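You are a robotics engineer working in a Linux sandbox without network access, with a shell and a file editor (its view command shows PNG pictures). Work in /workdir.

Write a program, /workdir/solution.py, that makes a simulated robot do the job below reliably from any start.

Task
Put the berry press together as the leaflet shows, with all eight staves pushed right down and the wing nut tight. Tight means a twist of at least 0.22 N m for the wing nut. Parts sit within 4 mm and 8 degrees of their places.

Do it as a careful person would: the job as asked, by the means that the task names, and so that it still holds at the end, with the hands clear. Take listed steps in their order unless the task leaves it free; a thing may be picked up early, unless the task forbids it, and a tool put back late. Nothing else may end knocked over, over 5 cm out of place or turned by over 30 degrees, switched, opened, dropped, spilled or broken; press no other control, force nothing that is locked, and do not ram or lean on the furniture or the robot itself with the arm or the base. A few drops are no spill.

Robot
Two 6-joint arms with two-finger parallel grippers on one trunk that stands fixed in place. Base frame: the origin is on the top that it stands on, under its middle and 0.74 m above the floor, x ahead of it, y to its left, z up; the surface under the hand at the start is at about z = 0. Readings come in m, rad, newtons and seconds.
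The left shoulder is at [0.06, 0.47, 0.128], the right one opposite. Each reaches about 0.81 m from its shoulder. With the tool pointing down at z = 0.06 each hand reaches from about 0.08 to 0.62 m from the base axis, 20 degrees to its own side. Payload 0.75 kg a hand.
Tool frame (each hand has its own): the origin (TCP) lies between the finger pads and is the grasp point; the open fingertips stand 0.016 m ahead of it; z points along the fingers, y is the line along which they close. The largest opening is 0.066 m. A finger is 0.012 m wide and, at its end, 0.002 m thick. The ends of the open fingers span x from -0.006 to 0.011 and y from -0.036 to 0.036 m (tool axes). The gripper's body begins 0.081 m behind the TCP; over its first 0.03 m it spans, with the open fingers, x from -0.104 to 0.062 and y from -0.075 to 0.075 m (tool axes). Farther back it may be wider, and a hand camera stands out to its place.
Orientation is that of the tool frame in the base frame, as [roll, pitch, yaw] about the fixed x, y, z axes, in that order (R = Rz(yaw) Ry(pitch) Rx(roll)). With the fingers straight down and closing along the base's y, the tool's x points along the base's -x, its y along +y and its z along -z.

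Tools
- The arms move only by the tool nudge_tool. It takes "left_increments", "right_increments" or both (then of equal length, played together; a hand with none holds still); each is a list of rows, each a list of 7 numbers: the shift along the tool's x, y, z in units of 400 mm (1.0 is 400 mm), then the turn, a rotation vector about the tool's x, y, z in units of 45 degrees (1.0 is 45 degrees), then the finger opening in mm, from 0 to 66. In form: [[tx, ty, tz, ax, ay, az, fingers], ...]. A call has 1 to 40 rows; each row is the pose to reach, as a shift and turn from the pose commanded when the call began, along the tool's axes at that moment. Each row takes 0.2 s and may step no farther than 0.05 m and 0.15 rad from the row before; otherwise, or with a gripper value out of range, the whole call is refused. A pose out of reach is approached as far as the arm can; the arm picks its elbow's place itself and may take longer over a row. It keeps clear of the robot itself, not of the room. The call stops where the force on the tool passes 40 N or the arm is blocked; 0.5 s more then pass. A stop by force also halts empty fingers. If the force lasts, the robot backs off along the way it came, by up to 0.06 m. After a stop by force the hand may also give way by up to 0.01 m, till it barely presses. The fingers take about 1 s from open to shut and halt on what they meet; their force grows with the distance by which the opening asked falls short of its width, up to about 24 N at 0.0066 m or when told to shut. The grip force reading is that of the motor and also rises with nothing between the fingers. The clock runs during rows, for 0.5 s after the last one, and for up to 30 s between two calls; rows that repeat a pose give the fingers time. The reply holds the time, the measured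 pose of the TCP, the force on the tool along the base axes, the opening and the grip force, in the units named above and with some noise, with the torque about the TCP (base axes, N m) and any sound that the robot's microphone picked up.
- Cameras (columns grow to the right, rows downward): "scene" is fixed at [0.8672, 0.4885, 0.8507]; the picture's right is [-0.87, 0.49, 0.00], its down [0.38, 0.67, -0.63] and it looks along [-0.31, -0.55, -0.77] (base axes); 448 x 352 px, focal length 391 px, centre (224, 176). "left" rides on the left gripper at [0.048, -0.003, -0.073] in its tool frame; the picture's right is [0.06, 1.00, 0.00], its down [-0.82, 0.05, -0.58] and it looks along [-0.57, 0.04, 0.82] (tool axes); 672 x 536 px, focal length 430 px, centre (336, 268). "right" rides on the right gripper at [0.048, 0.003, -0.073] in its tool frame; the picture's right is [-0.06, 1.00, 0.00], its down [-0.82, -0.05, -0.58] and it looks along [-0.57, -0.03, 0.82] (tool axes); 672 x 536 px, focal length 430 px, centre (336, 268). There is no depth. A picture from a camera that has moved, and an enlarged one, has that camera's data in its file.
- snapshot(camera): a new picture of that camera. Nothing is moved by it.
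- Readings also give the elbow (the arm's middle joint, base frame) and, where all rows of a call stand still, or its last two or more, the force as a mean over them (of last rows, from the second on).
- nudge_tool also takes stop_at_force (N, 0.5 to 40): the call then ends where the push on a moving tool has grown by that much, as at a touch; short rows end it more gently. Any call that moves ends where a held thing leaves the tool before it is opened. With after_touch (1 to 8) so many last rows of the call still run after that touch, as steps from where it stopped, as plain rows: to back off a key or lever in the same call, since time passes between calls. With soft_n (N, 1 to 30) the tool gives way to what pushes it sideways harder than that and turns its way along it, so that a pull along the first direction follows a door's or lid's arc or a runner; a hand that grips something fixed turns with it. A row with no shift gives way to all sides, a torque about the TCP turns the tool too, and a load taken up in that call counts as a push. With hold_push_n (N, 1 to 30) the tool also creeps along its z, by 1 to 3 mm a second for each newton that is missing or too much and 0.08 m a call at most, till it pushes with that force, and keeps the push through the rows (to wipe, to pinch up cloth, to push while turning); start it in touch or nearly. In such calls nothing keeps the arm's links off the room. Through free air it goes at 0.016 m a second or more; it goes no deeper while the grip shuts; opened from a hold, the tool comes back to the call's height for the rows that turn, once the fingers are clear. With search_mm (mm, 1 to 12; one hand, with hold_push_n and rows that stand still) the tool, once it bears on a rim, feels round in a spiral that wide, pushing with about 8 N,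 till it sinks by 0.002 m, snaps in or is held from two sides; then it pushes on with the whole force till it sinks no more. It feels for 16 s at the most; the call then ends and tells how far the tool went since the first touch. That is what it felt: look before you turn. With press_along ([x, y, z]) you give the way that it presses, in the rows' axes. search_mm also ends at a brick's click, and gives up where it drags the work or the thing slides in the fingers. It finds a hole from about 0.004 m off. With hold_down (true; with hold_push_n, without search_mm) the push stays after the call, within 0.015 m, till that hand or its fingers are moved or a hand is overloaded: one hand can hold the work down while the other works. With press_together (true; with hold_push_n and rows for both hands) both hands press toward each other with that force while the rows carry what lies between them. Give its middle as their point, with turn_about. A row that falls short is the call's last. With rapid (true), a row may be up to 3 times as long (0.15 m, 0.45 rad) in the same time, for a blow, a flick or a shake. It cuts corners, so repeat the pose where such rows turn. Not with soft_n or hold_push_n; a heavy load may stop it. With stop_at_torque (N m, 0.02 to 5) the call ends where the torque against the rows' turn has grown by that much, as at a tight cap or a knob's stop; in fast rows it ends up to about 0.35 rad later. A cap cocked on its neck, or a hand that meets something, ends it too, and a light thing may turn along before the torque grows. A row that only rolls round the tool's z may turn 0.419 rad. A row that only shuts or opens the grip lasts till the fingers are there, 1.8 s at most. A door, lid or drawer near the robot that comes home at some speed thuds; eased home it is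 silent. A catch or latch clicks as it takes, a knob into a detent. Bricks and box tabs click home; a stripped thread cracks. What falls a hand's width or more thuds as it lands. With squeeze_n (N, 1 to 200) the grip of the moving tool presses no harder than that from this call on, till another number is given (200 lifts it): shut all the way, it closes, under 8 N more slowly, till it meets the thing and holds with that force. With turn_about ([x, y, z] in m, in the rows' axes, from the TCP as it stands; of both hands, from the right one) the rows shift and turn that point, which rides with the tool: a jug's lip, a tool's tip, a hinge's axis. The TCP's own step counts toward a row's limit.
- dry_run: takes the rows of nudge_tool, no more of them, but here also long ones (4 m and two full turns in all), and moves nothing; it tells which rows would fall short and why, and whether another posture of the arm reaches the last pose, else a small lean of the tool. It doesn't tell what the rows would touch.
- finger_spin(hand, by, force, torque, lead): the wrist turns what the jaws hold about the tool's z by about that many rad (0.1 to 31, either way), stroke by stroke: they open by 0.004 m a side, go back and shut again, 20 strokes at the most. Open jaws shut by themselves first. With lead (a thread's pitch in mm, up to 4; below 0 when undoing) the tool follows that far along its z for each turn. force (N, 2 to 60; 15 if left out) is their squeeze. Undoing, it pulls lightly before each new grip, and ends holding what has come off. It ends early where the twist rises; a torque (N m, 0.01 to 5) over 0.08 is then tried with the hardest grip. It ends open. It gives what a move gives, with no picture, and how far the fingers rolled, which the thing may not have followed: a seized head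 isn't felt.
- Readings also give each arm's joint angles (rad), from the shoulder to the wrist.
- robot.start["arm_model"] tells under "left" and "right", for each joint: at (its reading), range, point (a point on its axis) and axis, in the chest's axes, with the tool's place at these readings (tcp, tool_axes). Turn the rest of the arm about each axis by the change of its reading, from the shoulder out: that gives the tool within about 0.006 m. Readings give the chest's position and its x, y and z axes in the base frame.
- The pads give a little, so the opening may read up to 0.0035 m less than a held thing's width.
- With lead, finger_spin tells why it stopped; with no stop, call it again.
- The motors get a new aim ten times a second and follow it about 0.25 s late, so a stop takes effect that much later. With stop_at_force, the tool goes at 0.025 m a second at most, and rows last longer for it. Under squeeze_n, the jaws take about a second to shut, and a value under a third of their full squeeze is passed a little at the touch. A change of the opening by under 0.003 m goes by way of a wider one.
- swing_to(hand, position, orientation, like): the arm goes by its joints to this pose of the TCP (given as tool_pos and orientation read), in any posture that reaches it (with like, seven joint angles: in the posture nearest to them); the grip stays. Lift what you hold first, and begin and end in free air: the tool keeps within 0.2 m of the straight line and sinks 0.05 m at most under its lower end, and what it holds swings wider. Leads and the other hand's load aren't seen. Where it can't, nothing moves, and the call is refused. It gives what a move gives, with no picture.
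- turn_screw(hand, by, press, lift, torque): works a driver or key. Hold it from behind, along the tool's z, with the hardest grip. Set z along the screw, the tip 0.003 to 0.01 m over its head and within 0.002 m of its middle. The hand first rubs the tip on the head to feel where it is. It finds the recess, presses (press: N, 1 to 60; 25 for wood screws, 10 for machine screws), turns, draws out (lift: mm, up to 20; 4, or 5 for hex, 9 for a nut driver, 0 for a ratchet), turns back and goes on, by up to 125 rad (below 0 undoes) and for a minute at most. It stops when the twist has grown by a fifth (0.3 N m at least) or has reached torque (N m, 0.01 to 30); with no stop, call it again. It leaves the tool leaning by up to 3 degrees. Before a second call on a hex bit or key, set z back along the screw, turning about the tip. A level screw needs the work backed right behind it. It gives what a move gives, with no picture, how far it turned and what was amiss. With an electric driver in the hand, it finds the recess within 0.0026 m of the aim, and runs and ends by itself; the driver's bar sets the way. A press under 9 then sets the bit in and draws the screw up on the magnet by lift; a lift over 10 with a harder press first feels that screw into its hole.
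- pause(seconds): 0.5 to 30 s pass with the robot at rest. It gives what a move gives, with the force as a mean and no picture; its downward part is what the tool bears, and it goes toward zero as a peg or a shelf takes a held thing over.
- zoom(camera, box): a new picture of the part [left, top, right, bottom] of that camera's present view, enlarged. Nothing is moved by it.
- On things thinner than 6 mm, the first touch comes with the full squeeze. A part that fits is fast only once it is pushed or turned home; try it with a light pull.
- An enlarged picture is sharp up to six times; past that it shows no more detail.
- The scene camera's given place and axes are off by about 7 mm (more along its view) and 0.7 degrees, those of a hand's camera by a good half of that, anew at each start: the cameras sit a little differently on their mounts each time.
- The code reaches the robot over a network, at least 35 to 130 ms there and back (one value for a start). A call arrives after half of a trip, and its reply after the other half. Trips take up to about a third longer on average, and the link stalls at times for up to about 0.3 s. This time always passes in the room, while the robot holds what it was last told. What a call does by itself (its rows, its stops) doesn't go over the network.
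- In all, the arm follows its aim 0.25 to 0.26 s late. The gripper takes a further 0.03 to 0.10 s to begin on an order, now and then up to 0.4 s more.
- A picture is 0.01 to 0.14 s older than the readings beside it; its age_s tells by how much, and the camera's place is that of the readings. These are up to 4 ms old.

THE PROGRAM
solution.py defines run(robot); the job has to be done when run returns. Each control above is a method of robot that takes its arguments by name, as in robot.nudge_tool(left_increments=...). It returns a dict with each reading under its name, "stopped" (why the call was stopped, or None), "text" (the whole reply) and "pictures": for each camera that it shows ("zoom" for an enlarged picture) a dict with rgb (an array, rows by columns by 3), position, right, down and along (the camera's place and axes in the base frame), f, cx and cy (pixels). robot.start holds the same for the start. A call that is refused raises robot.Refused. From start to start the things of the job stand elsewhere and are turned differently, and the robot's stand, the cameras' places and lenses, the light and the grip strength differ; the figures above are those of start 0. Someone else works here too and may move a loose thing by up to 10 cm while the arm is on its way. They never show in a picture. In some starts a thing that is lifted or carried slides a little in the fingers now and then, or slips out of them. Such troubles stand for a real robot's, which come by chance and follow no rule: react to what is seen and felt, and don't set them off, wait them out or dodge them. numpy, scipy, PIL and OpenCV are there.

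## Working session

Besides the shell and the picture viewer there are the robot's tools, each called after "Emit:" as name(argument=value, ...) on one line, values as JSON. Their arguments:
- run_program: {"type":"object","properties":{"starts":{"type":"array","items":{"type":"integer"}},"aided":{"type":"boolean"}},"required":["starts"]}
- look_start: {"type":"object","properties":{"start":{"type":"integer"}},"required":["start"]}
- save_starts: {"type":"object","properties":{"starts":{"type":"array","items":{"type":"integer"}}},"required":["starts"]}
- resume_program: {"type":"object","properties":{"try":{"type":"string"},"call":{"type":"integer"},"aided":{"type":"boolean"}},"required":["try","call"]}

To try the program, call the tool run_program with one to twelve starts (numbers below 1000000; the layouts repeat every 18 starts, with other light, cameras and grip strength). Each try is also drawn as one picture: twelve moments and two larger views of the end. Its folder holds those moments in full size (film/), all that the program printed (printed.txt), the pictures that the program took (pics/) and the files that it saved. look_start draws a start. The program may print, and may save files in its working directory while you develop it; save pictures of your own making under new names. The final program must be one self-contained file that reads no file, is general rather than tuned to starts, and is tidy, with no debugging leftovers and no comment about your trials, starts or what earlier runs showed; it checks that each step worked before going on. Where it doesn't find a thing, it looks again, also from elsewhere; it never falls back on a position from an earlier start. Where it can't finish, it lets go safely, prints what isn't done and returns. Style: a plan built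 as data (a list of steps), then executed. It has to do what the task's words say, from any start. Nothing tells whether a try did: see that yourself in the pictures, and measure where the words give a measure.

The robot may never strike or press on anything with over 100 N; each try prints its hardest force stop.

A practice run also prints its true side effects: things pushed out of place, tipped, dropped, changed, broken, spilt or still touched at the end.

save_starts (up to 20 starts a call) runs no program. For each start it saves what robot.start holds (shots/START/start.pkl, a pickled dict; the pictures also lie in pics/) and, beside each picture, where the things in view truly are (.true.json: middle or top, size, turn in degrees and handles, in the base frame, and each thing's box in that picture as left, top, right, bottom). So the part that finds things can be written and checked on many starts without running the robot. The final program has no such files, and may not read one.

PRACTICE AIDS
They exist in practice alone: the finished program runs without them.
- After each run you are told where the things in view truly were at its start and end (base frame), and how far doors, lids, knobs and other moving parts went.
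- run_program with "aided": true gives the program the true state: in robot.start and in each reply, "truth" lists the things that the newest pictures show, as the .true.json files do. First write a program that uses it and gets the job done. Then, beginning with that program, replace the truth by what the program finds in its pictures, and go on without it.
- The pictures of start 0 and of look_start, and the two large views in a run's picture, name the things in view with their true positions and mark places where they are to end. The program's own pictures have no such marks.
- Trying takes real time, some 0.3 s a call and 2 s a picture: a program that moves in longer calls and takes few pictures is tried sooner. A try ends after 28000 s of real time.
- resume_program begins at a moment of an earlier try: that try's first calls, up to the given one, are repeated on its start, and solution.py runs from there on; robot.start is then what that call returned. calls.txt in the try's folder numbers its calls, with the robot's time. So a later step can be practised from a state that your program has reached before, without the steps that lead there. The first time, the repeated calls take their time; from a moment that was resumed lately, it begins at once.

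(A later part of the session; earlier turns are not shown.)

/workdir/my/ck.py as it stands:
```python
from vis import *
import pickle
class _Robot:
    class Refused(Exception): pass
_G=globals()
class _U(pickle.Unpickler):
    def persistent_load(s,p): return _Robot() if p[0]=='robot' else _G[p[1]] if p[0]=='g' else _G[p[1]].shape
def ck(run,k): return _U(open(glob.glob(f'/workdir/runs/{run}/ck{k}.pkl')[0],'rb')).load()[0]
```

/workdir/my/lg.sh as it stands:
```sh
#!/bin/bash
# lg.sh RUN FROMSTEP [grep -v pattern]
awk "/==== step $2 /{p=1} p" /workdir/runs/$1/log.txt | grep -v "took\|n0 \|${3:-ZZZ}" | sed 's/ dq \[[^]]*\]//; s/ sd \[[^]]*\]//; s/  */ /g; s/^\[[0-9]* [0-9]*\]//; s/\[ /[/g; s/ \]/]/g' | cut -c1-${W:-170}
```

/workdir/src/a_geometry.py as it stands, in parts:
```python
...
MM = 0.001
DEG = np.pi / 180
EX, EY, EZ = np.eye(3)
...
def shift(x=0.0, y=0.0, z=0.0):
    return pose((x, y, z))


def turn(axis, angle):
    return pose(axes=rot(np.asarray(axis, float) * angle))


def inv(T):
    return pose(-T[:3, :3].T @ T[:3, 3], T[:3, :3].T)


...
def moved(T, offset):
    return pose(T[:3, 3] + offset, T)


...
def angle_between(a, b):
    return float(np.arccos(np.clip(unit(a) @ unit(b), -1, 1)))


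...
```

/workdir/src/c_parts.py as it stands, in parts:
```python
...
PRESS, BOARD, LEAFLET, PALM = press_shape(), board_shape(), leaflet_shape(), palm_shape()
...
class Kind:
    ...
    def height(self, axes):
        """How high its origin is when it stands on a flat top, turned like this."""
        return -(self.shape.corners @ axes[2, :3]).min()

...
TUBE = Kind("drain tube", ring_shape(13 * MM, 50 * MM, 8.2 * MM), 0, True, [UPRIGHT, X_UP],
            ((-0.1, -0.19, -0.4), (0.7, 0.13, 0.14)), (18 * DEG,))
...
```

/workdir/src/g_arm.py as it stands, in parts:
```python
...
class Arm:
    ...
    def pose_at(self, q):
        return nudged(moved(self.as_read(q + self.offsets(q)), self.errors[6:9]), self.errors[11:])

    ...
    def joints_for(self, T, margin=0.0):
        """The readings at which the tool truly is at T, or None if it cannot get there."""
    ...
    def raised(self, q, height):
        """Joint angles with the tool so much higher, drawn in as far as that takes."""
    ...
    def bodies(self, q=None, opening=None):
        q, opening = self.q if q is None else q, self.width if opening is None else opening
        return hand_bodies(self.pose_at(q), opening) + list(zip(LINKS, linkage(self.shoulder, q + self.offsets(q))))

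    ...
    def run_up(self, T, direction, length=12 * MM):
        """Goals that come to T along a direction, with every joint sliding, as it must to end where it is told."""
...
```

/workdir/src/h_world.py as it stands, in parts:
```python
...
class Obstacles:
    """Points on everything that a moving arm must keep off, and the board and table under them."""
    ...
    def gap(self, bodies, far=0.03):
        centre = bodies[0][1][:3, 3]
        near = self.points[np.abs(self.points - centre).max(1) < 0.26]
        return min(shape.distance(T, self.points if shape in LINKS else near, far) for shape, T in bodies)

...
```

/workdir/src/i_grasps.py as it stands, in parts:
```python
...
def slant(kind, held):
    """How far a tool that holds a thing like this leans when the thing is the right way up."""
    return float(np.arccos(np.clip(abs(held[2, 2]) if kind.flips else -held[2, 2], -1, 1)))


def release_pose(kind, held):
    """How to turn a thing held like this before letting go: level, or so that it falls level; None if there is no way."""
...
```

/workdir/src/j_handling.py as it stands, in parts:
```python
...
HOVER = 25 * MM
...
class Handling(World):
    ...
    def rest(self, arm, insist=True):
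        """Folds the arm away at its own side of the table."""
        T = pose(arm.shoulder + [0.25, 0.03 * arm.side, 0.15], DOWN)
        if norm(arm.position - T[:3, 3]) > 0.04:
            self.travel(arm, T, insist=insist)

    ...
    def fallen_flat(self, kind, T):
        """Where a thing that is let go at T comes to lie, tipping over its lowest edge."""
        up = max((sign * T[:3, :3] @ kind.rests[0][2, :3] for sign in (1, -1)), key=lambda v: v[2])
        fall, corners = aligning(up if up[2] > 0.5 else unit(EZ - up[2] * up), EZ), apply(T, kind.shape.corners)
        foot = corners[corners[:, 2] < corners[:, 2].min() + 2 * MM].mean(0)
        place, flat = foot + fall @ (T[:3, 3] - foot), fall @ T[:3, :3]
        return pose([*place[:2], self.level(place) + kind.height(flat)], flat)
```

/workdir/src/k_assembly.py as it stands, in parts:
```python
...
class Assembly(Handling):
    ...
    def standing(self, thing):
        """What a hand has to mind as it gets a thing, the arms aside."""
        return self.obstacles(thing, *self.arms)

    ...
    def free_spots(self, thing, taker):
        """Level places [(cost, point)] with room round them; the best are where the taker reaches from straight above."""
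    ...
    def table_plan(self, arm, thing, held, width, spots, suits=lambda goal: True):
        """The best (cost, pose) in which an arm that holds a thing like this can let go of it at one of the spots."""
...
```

```bash
cd /workdir/my; cat > t35.py <<'E'
from t25 import *
job=ck('024_start54','11x'); arm=job.builder; t=arm.held; held=inv(t.local)
print('slant',slant(TUBE,held)/DEG,held[:3,3]/MM,arm.hold.centre/MM, job.pan.position, job.leaflet[:3,3])
way=release_pose(TUBE,held); print(way, angle_between((way@held)[:3,2],-EZ)/DEG)
ob=job.standing(t); spots=job.free_spots(t,arm); print(len(spots),[tuple(p[:2].round(2).tolist()) for c,p in spots[:40:5]])
way=moved(way, job.fallen_flat(TUBE,way)[:3,3]*[-1,-1,0])
c=Counter()
for cost,p in spots[:200:10]:
  for yaw in np.arange(24)*15*DEG:
    goal=shift(*p+EZ*(TUBE.height(way)+3*MM))@turn(EZ,yaw)@way; q=arm.joints_for(goal@held,.06)
    if q is None: c['reach']+=1; continue
    B=arm.bodies(q,arm.hold.width+14*MM)
    c['gap' if ob.gap(B)<.009 else 'tgap' if ob.gap([(t.shape,goal)])<.012 else 'height %.0f'%(ob.height(B)*1e3) if ob.height(B)<=0 else 'ok']+=1
print(c)
job=ck('024_start49','15x'); arm=job.helper; t=arm.held; held=inv(t.local)
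print(job.leaflet[:3,3],arm.q,job.builder.position)
P=job.table_plan(arm,t,held,arm.hold.width,job.free_spots(t,job.builder)); print(P[1][:3,3])
T=moved(P[1]@held,HOVER*EZ); goal=arm.run_up(T,-EZ)[0]; print(goal)
def gaps(w,arm,q):
    B=arm.bodies(q,max(arm.width,arm.opening)); N=['f','f','palm','upper','fore']
    if arm.held: B.append((arm.held.shape,B[2][1]@arm.held.local)); N.append('held')
    O=[(t.kind.name.split()[-1],[t.body]) for t in w.things if t is not arm.held]+[('leaflet',[(LEAFLET,w.leaflet)])]+[('arm',a.bodies()) for a in w.arms if a is not arm]
    g=min((Obstacles(b,w.board.pose).gap([x]),n,m) for m,b in O for n,x in zip(N,B)); return '%.0f %s/%s at %s'%(g[0]*1e3,*g[1:],arm.pose_at(q)[:3,3].round(2)),g[0]
print(gaps(job,arm,arm.q),gaps(job,arm,goal))
for h in (.1,.27):
    C=[arm.q,arm.raised(arm.q,h),arm.raised(goal,h),goal]
    print('  ',h,[min((gaps(job,arm,q) for q in np.linspace(a,b,9)),key=lambda g:g[1])[0] for a,b in itertools.pairwise(C)])
try: job.rest(arm)
except Trouble as e: print('rest',e)
except Exception as e: print('rest moved',e)
E
OMP_NUM_THREADS=1 python3 t35.py
```

```text
slant 51.77544273168005 [11.7299  3.143  19.3388] [ 0.  0. 21.] [ 0.4785 -0.2596  0.014 ] [ 0.2766 -0.0239  0.    ]
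[[ 0.9935 -0.0017  0.114   0.    ]
 [ 0.0017 -0.9995 -0.0305  0.    ]
 [ 0.114   0.0305 -0.993   0.    ]
 [ 0.      0.      0.      1.    ]] 45.0
1476 [(0.38, -0.09), (0.4, -0.09), (0.38, -0.12), (0.31, -0.24), (0.38, -0.06), (0.38, -0.42), (0.38, -0.41), (0.43, -0.09)]
Counter({'gap': 222, 'height -10': 101, 'reach': 89, 'height -2': 48, 'height -24': 13, 'height -11': 3, 'height -19': 1, 'height -18': 1, 'height -12': 1, 'height -13': 1})
[0.333  0.1593 0.    ] [ 0.3457  0.9774  0.5938 -0.0888  0.9886  0.0423] [ 0.3075 -0.4987  0.2817]
[ 0.2387 -0.1804  0.008 ]
[ 1.3578  0.8863  0.8417 -0.2618  0.8679  0.3672]
('30 f/arm at [0.72 0.26 0.08]', 0.03) ('-10 fore/leaflet at [ 0.24 -0.18  0.06]', np.float64(-0.010214575709007627))
   0.1 ['30 f/arm at [0.72 0.26 0.08]', '-37 upper/leaflet at [ 0.4  -0.11  0.17]', '-23 fore/leaflet at [ 0.25 -0.18  0.1 ]']
   0.27 ['30 f/arm at [0.72 0.26 0.08]', '12 upper/leaflet at [ 0.29 -0.06  0.34]', '-22 fore/leaflet at [ 0.24 -0.17  0.1 ]']
rest moved '_Robot' object has no attribute 'nudge_tool'
```

```bash
cd /workdir; W=120 my/lg.sh 024_start44 4 'search' | head -75
```

```text
 ==== step 4 fit stave 2
 is_seated stave
 fetch_stave
 pick left stave 
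 l 20 rows at [425. 336. 86.] err [-0.5 0.3 -0.9] 0.5° w45.8
 see#86 l>stave 0.68 n154 [0.4 -0.1 1.4] [-0.5 -0.1 -0.1]
 see#87 l>stave 0.83 n212 [0.8 -0.5 -0.7] [-0. -0.2 0.2]
 see#88 l>stave 0.74 n125 [1.1 0.3 -1.8] [-0. -0.2 0.1]
 l 9 rows at [425. 337. 33.] err [-0.5 0.3 1.1] 0.2° w45.4
 shut_on left stave 
 l 5 rows at [426. 338. 74.] err [0.2 1.6 -3.2] 0.6° w26.7
 hand_over
 l 19 rows at [395. 139. 109.] err [0.6 -0.7 -1.4] 0.5° w26.7
 see#89 l>stave 0.44 n114 [-2.4 0.2 -0.9] [-2.7 -0.7 -0.5]
 see#90 l>stave 0.48 n109 [-5.6 -2.8 -5.2] [0.4 -4.9 -2.7]
 see#91 l>stave 0.62 n118 [-9.6 -7. -12.5] [11. -12.5 -3.6]
 r 28 rows at [326. 43. 160.] err [1.8 -2.9 -1.6] 0.6° w28.8
 see#92 r>stave 0.23 n161 [-2.6 -1. -1.6] [2.2 -0.8 -0.6]
 see#93 r>stave 0.61 n222 [-3. 0.7 -4.8] [11. -6.2 -1.]
 PRINT fit stave 2: the right arm cannot reach [0.33 0.05 0.15]
 recover
 r 34 rows at [309. -499. 280.] err [-1. 1.1 2.2] 0.6° w28.8
 see#94 s>stave 0.55 n82 [0.4 -0.7 -0.1] [-0.5 -0.2 0.1]
 see#95 s>stave 0.77 n146 [0.7 -1.5 1.9] [0.9 0.1 -0.]
 see#96 s>stave 0.83 n160 [-0.3 -0.2 -0.1] [-1.4 0.2 0.2]
 see#97 s>stave 0.71 n169 [0.4 -1. 1.2] [0.7 0.2 0.1]
 see#98 s>stave 0.82 n175 [0.7 -1.4 1.7] [0.6 0.1 0.2]
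 see#100 s>tube 0.87 n129 [0.3 -0.1 0.5] [0.4 -0.2 -0.1]
 see#101 s>plate 0.87 n333 [-0.1 -0.1 -0.2] [-0. 0. -0.1]
 see#102 s>block 0.78 n175 [-0.3 -0. -0.5] [-0.3 -0.2 -0.1]
 see#103 s>block 0.80 n208 [-0.2 0.1 -0.5] [-0.2 0.5 0.2]
 see#104 s>collar 0.94 n89 [-0.3 0.6 -0.7] [-0.2 0.1 -0.1]
 see#105 s>nut 0.74 n142 [-0.3 0.4 -0.7] [-0.3 -0. 0.1]
 is_seated stave
 fetch_stave
 hand_over
 put_down left 
 l 13 rows at [427. 103. 67.] err [-1.2 0.1 -0.7] 0.2° w26.7
 see#106 l>stave 0.00 n28 [-0.5 -0.6 -0.3] [-0.1 -0. 0.1]
 see#107 l>stave 0.88 n118 [0.1 -0.5 1.] [0.1 -0.6 -1.2]
 see#108 l>stave 0.88 n119 [0.1 -0.5 1.1] [1. -1.8 -1.1]
 l 7 rows at [429. 103. 38.] err [0.8 -0.3 0.7] 0.1° w26.7
 let_go left 
 l 6 rows at [452. 118. 85.] err [-0. 1.3 -0.3] 0.2° w42.0
 see#109 l>stave 0.79 n80 [-0.8 -0.9 0.1] [-0.5 0. 0.1]
 see#110 l>stave 0.79 n141 [-0.7 -0.1 0.5] [-0.4 0.7 -0.3]
 PRINT fit stave 2: the stave cannot be handed over as it is held
 recover
 l 21 rows at [310. 501. 281.] err [0.6 0.8 3.1] 0.4° w42.0
 see#111 s>stave 0.82 n176 [-0.2 0.6 -1.8] [-0.3 -0.3 0.2]
 see#112 s>stave 0.83 n156 [1.1 -1.5 1.6] [0.9 -0. 0.1]
 see#113 s>stave 0.82 n166 [0.7 -1.7 2.] [0.8 0.1 0.1]
 see#114 s>stave 0.83 n160 [-0.3 -0.3 -0.1] [-1.4 0.2 0.2]
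 see#115 s>stave 0.80 n169 [0.7 -1.7 2.] [0.9 0.1 0.1]
 see#116 s>stave 0.80 n175 [0.9 -1.4 1.9] [0.9 -0.1 0.1]
 see#117 s>stave 0.80 n164 [-0.2 0.4 -1.1] [-1.1 0.1 0.1]
 see#118 s>tube 0.86 n129 [0.3 -0. 0.5] [0.4 -0.2 -0.1]
 see#119 s>plate 0.87 n333 [-0.1 -0.1 -0.3] [0. 0. -0.1]
 see#120 s>block 0.78 n175 [-0.2 -0.1 -0.3] [-0.4 -0.1 0.]
 see#121 s>block 0.80 n208 [-0.2 0.1 -0.5] [-0.2 0.5 0.3]
 see#122 s>collar 0.93 n89 [-0.3 0.6 -0.7] [-0.2 0. -0.1]
 see#123 s>nut 0.74 n142 [-0.3 0.4 -0.7] [-0.3 -0. 0.1]
 is_seated stave
 fetch_stave
 pick left stave 
 l 16 rows at [424. 274. 84.] err [-1. 0.2 -2.8] 0.5° w45.9
 see#124 l>stave 0.74 n148 [0.4 -0.5 1.4] [-0.4 -0.1 -0.]
 see#125 l>stave 0.81 n212 [0.8 -0.2 -0.4] [0. -0.1 0.2]
 see#126 l>stave 0.71 n127 [1.4 0.6 -1.7] [0. -0.2 -0.2]
 l 9 rows at [427. 274. 33.] err [0.8 -0.3 0.8] 0.2° w45.9
 shut_on left stave 
 l 5 rows at [427. 276. 75.] err [0.7 1.2 -2.1] 0.4° w26.8
 hand_over
 l 19 rows at [394. 141. 108.] err [-0.5 -0.1 -0.7] 0.6° w26.8
 see#127 l>stave 0.72 n123 [0.3 -0.1 0.7] [0.1 0.7 0.2]
```

```bash
cd /workdir; W=120 my/lg.sh 024_start64 1 'search' | head -22; echo ...;  W=120 my/lg.sh 024_start64 3 'search\|s>' | head -64
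```

```text
 ==== step 1 bring the pan within reach
 relay cage right
 pick right cage 
 r 13 rows at [344. -206. 137.] err [0.1 0.2 0.7] 0.3° w36.0
 see#58 r>pan 0.62 n369 [1.2 0.1 0.6] [-0. -0. -0.1]
 see#60 r>cage 0.71 n348 [0.5 -0.2 -0.6] [-0.1 0. -0.1]
 r 9 rows at [344. -208. 80.] err [-0.1 -1.1 -1.3] 0.4° w36.0
 shut_on right cage 
 r 6 rows at [345. -207. 135.] err [0.4 -0.2 -1.] 0.5° w36.2
 PRINT bring the pan within reach: the fingers missed the cage, shutting to 0 mm
 recover
 r 17 rows at [310. -501. 279.] err [0.2 -0.9 0.8] 0.2° w36.2
 see#61 s>cage 0.20 n464 [-5.4 6.2 -0.9] [-1.6 2. 1.6]
 see#62 s>cage 0.73 n484 [-0.8 -1.7 -1.2] [-0.1 0. 0.]
 see#63 s>stave 0.90 n280 [1.3 0.9 1.3] [-0.4 0. 0.]
 see#64 s>stave 0.88 n271 [0.9 0.6 1.] [-0.2 -0.1 0.]
 see#65 s>stave 0.87 n286 [0.8 0.8 1.2] [-0.4 -0. 0.]
 see#66 s>stave 0.86 n281 [1.1 1.1 1.5] [-0.1 0.1 -0.]
 see#67 s>stave 0.85 n260 [1.2 1. 1.3] [-0.2 0. 0.]
 see#68 s>stave 0.86 n301 [1.6 1.1 2.2] [-0.3 0. -0.]
 see#69 s>stave 0.79 n283 [1.1 0.6 1.2] [-0. 0.1 0.1]
 see#70 s>stave 0.76 n288 [1.4 0.9 2.1] [-0.3 0.1 0.]
...
 ==== step 3 fit stave 1
 is_seated stave
 fetch_stave
 pick left stave 
 l 15 rows at [373. 295. 86.] err [-1.3 -0.2 -1.] 0.3° w46.1
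 see#99 l>stave 0.77 n171 [0.5 -1.5 -0.1] [0.1 0. -0.]
 see#100 l>stave 0.77 n211 [0.4 -1.1 -0.5] [0. -0. -0.2]
 see#101 l>stave 0.81 n127 [-0.3 -0.5 0.3] [0. -0. 0.3]
 l 9 rows at [375. 293. 33.] err [1.2 -1.3 1.3] 0.3° w45.7
 l 5 rows at [374. 295. 33.] err [0. 0. 1.5] 0.6° w46.2
 shut_on left stave 
 l 5 rows at [375. 295. 74.] err [0.7 0.4 -3.] 0.4° w26.9
 hand_over
 nudge_tool {} | stopped in row 10 (left hand): the held thing left the tool; the commanded pose is now the measured one
 PRINT fit stave 1: the stave slipped out of the fingers
 recover
 l 19 rows at [310. 500. 277.] err [0.4 -0.4 -0.8] 0.3° w11.9
 r 21 rows at [311. -497. 278.] err [0.7 3.1 0.4] 0.9° w25.0
 is_seated stave
 fetch_stave
 pick left stave 
 l 17 rows at [376. 235. 84.] err [-0.2 2.8 -2.4] 0.5° w46.0
 see#115 l>stave 0.49 n167 [0.5 -1.8 -0.3] [0.2 0. 0.1]
 see#116 l>stave 0.86 n211 [0.2 -0.5 0.2] [0. 0.1 -0.]
 see#117 l>stave 0.76 n125 [-0.1 0. -0.] [-0. 0.1 0.3]
 l 9 rows at [377. 231. 44.] err [1.4 -1.4 12.1] 1.1° w44.5
 l 6 rows at [377. 230. 85.] err [0.8 -2.2 -1.6] 0.5° w45.9
 PRINT fit stave 1: the left fingers met something on their way in
 recover
 l 18 rows at [310. 499. 278.] err [0.5 -1.3 0.5] 0.3° w45.9
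 is_seated stave
 fetch_stave
 pick left stave 
 l 17 rows at [376. 234. 87.] err [-0.1 0.8 -0.] 0.2° w45.9
 see#131 l>stave 0.43 n167 [0.7 -2.3 0.9] [-0. -0.1 0.1]
 see#132 l>stave 0.85 n211 [0.2 -0.5 0.2] [-0. 0.1 -0.]
 see#133 l>stave 0.79 n124 [0. -0. 0.1] [0.2 0.1 0.1]
 l 9 rows at [378. 231. 43.] err [1.9 -1.6 11.4] 1.2° w44.6
 l 6 rows at [376. 232. 85.] err [0.3 -0.4 -1.6] 0.5° w46.3
 PRINT fit stave 1: the left fingers met something on their way in
 recover
 l 18 rows at [310. 500. 278.] err [0. 0.4 -0.2] 0.4° w46.3
 is_seated stave
 fetch_stave
 pick left stave 
 l 17 rows at [375. 233. 86.] err [-0.2 0.4 -0.8] 0.2° w46.3
 see#147 l>stave 0.29 n168 [0.9 -1.9 2.1] [-0.3 -0.2 -0.2]
 see#148 l>stave 0.84 n211 [0.1 -0.1 0.2] [-0. 0.1 0.]
 see#149 l>stave 0.82 n125 [0. 0.1 -0.2] [0.1 0.2 -0.]
 l 9 rows at [376. 231. 43.] err [0.8 -1.6 11.] 0.9° w44.9
 l 6 rows at [375. 232. 86.] err [-1.1 -0.7 -0.8] 0.3° w46.1
 PRINT fit stave 1: the left fingers met something on their way in
 recover
 l 18 rows at [310. 499. 279.] err [-0.3 -1.4 0.9] 0.4° w46.1
 is_seated stave
 fetch_stave
 pick left stave 
 l 17 rows at [377. 234. 87.] err [1.6 1.6 0.1] 0.3° w46.1
 see#163 l>stave 0.23 n164 [1.4 -1.6 2.3] [-0.3 -0.1 0.1]
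 see#164 l>stave 0.84 n212 [-0.1 -0. 0.1] [0. 0. 0.]
 see#165 l>stave 0.79 n121 [0. -0.1 -0.2] [-0.2 0.4 0.1]
 l 9 rows at [377. 234. 35.] err [1.7 1.6 2.9] 0.4° w45.4
 l 5 rows at [376. 232. 33.] err [0.6 -0.5 1.3] 0.3° w45.5
 shut_on left stave 
```

```bash
cd /workdir; W=120 my/lg.sh 024_start64 4 'search\|s>\|recover\|is_seated\|fetch\|310. 49\|310. 50' | head -40; cd my; python3 sv.py 024_start64 116 164 196 260 r 2>&1 | tail -2; cat sv.py | head -20
```

```text
 ==== step 4 fit stave 2
 pick left stave 
 l 19 rows at [378. 170. 85.] err [0.5 0.1 -1.7] 0.4° w46.1
 see#190 l>stave 0.81 n165 [0.3 0.1 0.1] [-0.1 -0. 0.1]
 see#191 l>stave 0.72 n212 [0.2 0.2 -0.1] [0. 0.1 -0.]
 see#192 l>stave 0.54 n126 [2.2 -3.4 0.2] [-0.1 -0.2 -1.7]
 l 9 rows at [380. 164. 50.] err [-0. -2.3 18.5] 1.4° w47.1
 l 6 rows at [378. 167. 83.] err [-1.7 0.2 -3.8] 0.8° w46.1
 PRINT fit stave 2: the left fingers met something on their way in
 r 22 rows at [310. -498. 280.] err [-0.6 1.6 2.3] 0.8° w17.7
 pick left stave 
 l 19 rows at [379. 166. 88.] err [-0.1 -0.6 1.5] 0.3° w46.1
 see#205 l>stave 0.81 n163 [-0.4 -0.1 -0.] [-0.1 0. 0.1]
 see#206 l>stave 0.76 n211 [0.3 0. -0.1] [0. 0.1 -0.]
 see#207 l>stave 0.68 n126 [1.6 -2. -0.7] [-0.1 0.2 -0.4]
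 l 9 rows at [382. 162. 51.] err [0.7 -2.4 19.2] 1.4° w47.1
 l 6 rows at [379. 165. 82.] err [-1.6 0.8 -5.2] 0.6° w45.6
 PRINT fit stave 2: the left fingers met something on their way in
 pick left stave 
 l 19 rows at [381. 165. 87.] err [0.3 0.9 -0.] 0.3° w45.6
 see#220 l>stave 0.80 n161 [-0. 0.1 0.3] [-0.1 -0. 0.1]
 see#221 l>stave 0.74 n212 [0.2 0.1 0.2] [0. 0.1 -0.]
 see#222 l>stave 0.64 n123 [0.3 -1.7 1.] [0.5 -0.4 -0.1]
 l 9 rows at [382. 161. 50.] err [0.8 -1.6 18.1] 1.5° w47.4
 l 6 rows at [381. 163. 85.] err [-0.1 0.6 -2.5] 0.5° w46.0
 PRINT fit stave 2: the left fingers met something on their way in
 l 20 rows at [311. 500. 278.] err [0.8 -0.3 0.1] 0.2° w46.0
 pick left stave 
 l 19 rows at [382. 164. 88.] err [0.7 1.3 1.1] 0.4° w46.0
 see#235 l>stave 0.79 n159 [0.1 0.1 0.2] [-0. -0. 0.1]
 see#236 l>stave 0.78 n212 [0.1 0. -0.1] [0. 0.1 -0.]
 see#237 l>stave 0.61 n124 [1.1 -1.9 -0.4] [-0.4 -0.1 -0.6]
 l 9 rows at [384. 158. 51.] err [1.4 -2. 18.8] 1.4° w47.5
 l 6 rows at [382. 160. 82.] err [-0.2 -0.9 -5.] 0.3° w45.5
 PRINT fit stave 2: the left fingers met something on their way in
 pick left stave 
 l 19 rows at [383. 161. 85.] err [0.6 0.9 -1.4] 0.4° w45.5
 see#250 l>stave 0.76 n158 [-0.2 -0.2 0.1] [-0. 0. 0.]
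 see#251 l>stave 0.68 n214 [0.2 -0. 0.1] [0. 0.1 -0.]
 see#252 l>stave 0.67 n125 [1.3 -2.1 0.4] [-0. -0.2 -0.1]
from vis import *
def shape_of(n): return LINKS[1] if n=='LINK' else eval(n) if '[' in n else FINGERS[int(n[1:])] if n in('F1','F-1') else globals()[n].shape if isinstance(globals()[n],Kind) else globals()[n]
def records(run):
    d=glob.glob(f'/workdir/runs/{run}')[0]; f=open(d+'/sees.pkl','rb'); R={}
    try:
        while 1: r=pickle.load(f); R[r[0]]=(d,*r)
    except EOFError: return R
def unpack(r):
    d,n,vid,f,c,cam,bodies,others,origin,before,step,score=r
    v=View(cv2.imread(f'{d}/view{vid}.jpg')[...,::-1].copy(),f,c,cam)
    return v,[(shape_of(s),T) for s,T in bodies],[(shape_of(s),T) for s,T in others],origin,before,step,score
def placed(bodies,origin,step):
    M=pose(origin+step[:3],rot(step[3:]))@pose(-origin); return [(s,M@T) for s,T in bodies]
if __name__=='__main__':
    R=records(sys.argv[1]); ims=[]; refit='r' in sys.argv; full='f' in sys.argv
    for n in [int(a) for a in sys.argv[2:] if a.isdigit()]:
        v,b,o,origin,before,step,score=unpack(R[n])
        if refit: m=fit(v,b,origin,before,o); step,score=m.step,m.score
        try: im=overlay(v,placed(b,origin,step),o,scale=3,crop=not full,pad=30)
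        except Exception: im=v.rgb[...,::-1].copy()
```

```bash
cd /workdir/my; python3 sv.py 024_start64 116 191 f; python3 -c "
import cv2; a=cv2.imread('a.png'); print(a.shape); cv2.imwrite('a.png',cv2.resize(a,None,fx=min(1,1300/a.shape[1]),fy=min(1,1300/a.shape[1]),interpolation=cv2.INTER_AREA))"; sed -n 130,240p ../src/h_world.py
```

```text
(510, 1280, 3)
        things = [t for t in self.things if t.found and t not in without and t.parent not in self.arms
                  and (t.position - view.eye) @ view.camera[:3, 2] > 0.03 and view.shows(view.project([t.position]), 20)[0]]
        return sorted(things, key=lambda t: norm(t.position - view.eye))

    def look(self, arm, without=(), landmarks=2):
        """A picture from a hand, with that hand's pose set right by the things that show in it."""
        view = arm.snapshot()
        if not arm.fingers_seen:
            arm.fingers_seen = self.see_fingers(view, arm)
        things = self.in_sight(view, without)
        if things:
            rates = self.doubt(arm.camera, things[0])[:3]
            if np.trace(rates @ self.belief.spread @ rates.T) > (7 * MM) ** 2:
                bodies = [t.body for t in things] + [(BOARD, self.board.pose)]
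                self.observe(view, arm.camera, things[0], bodies, self.bodies(things), spread_of(1.5 * MM, 0.5 * DEG), 0.3)
        for thing in [t for t in things if not t.fitted or t.kind is CAGE][:landmarks]:
            self.see(view, arm.camera, thing, 0.55)
        view.camera = arm.camera.pose
        return view

    def see_fingers(self, view, arm):
        """Learns how a hand's camera sits on its mount, if both fingers show clearly."""
        scene = view, arm.camera, arm, hand_bodies(arm.pose, arm.width)[:2], [], spread_of(0.4 * MM, 0.3 * DEG)
        best = self.match(*scene)
        for offset in (0 * EZ, *(sign * 8 * MM * axis for axis in view.camera[:3, 1:3].T for sign in (1, -1))):
            best = max(best, self.match(*scene, best.step + np.r_[offset, 0, 0, 0]), key=lambda match: match.score)
        if best.score > 0.67:
            self.learn(arm.camera, arm, best)
        return best.score > 0.67

    def ground(self, thing):
        """Learns from the fact that a loose thing rests on the board or the table."""
        T = thing.pose
        up = max((sign * T[:3, :3] @ rest[2, :3] for rest in thing.kind.rests for sign in (1, -1)), key=lambda v: v[2])
        if thing.kind.fold == 0 and abs(T[2, 2]) < 0.7:
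            up = unit(EZ - T[2, 2] * T[:3, 2])
        edge = abs(beyond_board(self.board.pose, thing.position))
        tilt = rotvec(aligning(up, EZ))
        if norm(tilt) < (12 if edge > thing.shape.radius else 4) * DEG and edge > 12 * MM:
            drop = self.level(thing.position) + thing.kind.height(rot(tilt) @ T[:3, :3]) - T[2, 3]
            self.belief.measure(thing.rates()[2:5], np.r_[drop, tilt[:2]], [0.3 * MM, 0.3 * DEG, 0.3 * DEG])
        else:
            skin = apply(T, thing.shape.skin)
            self.belief.measure(thing.rates()[2:3], np.r_[(self.level(skin, 5 * MM) - skin[:, 2]).max()], [2.5 * MM])

    # ---- finding things

    def find_board(self):
        """Finds the board ahead of the robot and the leaflet behind it, in the scene camera's picture."""
        view, hands = self.overview, [b for arm in self.arms for b in arm.bodies()]

        def best(shape, guesses, spread):
            view.camera = self.scene.pose
            fits = [(fit(view, [(shape, T)], T[:3, 3], spread, hands), T) for T in guesses]
            match, T = max(fits, key=lambda pair: pair[0].score * pair[0].count ** 0.3)
            if match.score < 0.3:
                raise Trouble("the board and the leaflet are not to be seen")
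            T = nudged(T, match.step)
            return pose([*T[:2, 3], 0], turn(EZ, heading_of(T[:, 0])))

        guesses = [shift(x, y) for x in np.arange(0.42, 0.63, 0.04) for y in np.arange(-0.1, 0.11, 0.05)]
        board = best(BOARD, guesses, spread_of(np.array([20, 25, 10]) * MM, np.array([0.6, 0.6, 2.5]) * DEG))
        self.board.put(board, spread_of(np.array([30, 30, 0.1]) * MM, np.array([0.02, 0.02, 2]) * DEG))
        self.observe(view, self.scene, self.board, [(BOARD, board)], hands, least=0.3)
        guesses = [self.board.pose @ shift(-0.23, y) for y in np.arange(-0.16, 0.17, 0.08)]
        self.leaflet = best(LEAFLET, guesses, spread_of(np.array([15, 30, 1]) * MM, np.array([0.3, 0.3, 6]) * DEG))

    def cells(self, centre=None, within=0.0):
        """The middles of the squares in which the table is searched."""
        board = self.board.pose
        places = apply(board, [[x, y, 0] for x in (np.arange(5) - 2.75) * CELL for y in (np.arange(10) - 4.5) * CELL])
        places[:, 2] = (BOARD_TOP + self.level(places, 0.03)) / 2
        if centre is not None:
            places = places[np.abs(places - centre)[:, :2].max(1) < within + CELL / 2]
        return list(places)

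    def discover(self, view, camera, places, things, leniency=0.0):
        """Searches places in a view for those of the things that are not found yet."""
        for large in (True, False, False):
            missing = [t for t in things if not t.found and (t.kind.twins > 1) == large]
            if not missing:
                continue
            view.camera = camera.pose
            known = self.bodies()
            wanted = {kind: sum(t.kind is kind for t in missing) for kind in dict.fromkeys(t.kind for t in missing)}
            matches = spot(covered(view, known), wanted, self.board.pose, places, known)
            taken = [outline_of(view, *t.body) for t in self.in_sight(view) if t.kind.twins == 1]
            seen_from, count = view.camera, len(taken)
            for score, kind, T in sorted(matches, key=lambda m: -m[0] - 3 * m[1].shape.radius):
                thing = next((t for t in missing if t.kind is kind and not t.found), None)
                view.camera = seen_from
                outline = outline_of(view, kind.shape, T)
                T = camera.pose @ inv(seen_from) @ T
                wedged = kind is STAVE and self.obstacles(*self.arms).gap([(kind.shape, T)]) < 4 * MM
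                if (thing and score > SURE_MATCH[kind] + (0.05 if wedged else -leniency)
                        and all(shared(outline, other) < 0.45 for other in taken)):
                    taken.append(outline)
                    self.note(view, camera, thing, T)
            if len(taken) == count and not large:
                return

    def note(self, view, camera, thing, T):
        """Takes a thing as found at T in a view."""
        view.camera, ray = camera.pose, T[:3, 3] - camera.position
        if thing.kind is PAN and thing.seen:
            T = best_twin(view, PAN, T, self.bodies(), board_tint(view, self.board.pose), thing.pose)
        thing.put(T, spread_of(np.array([3 * MM, 3 * MM, 3 * MM + 0.01 * norm(ray)]), 4 * DEG, aligning(EZ, ray)), camera)
        thing.attach(None)
        thing.seen = thing.found = True
        self.see(view, camera, thing, 0.3)
        self.ground(thing)
```

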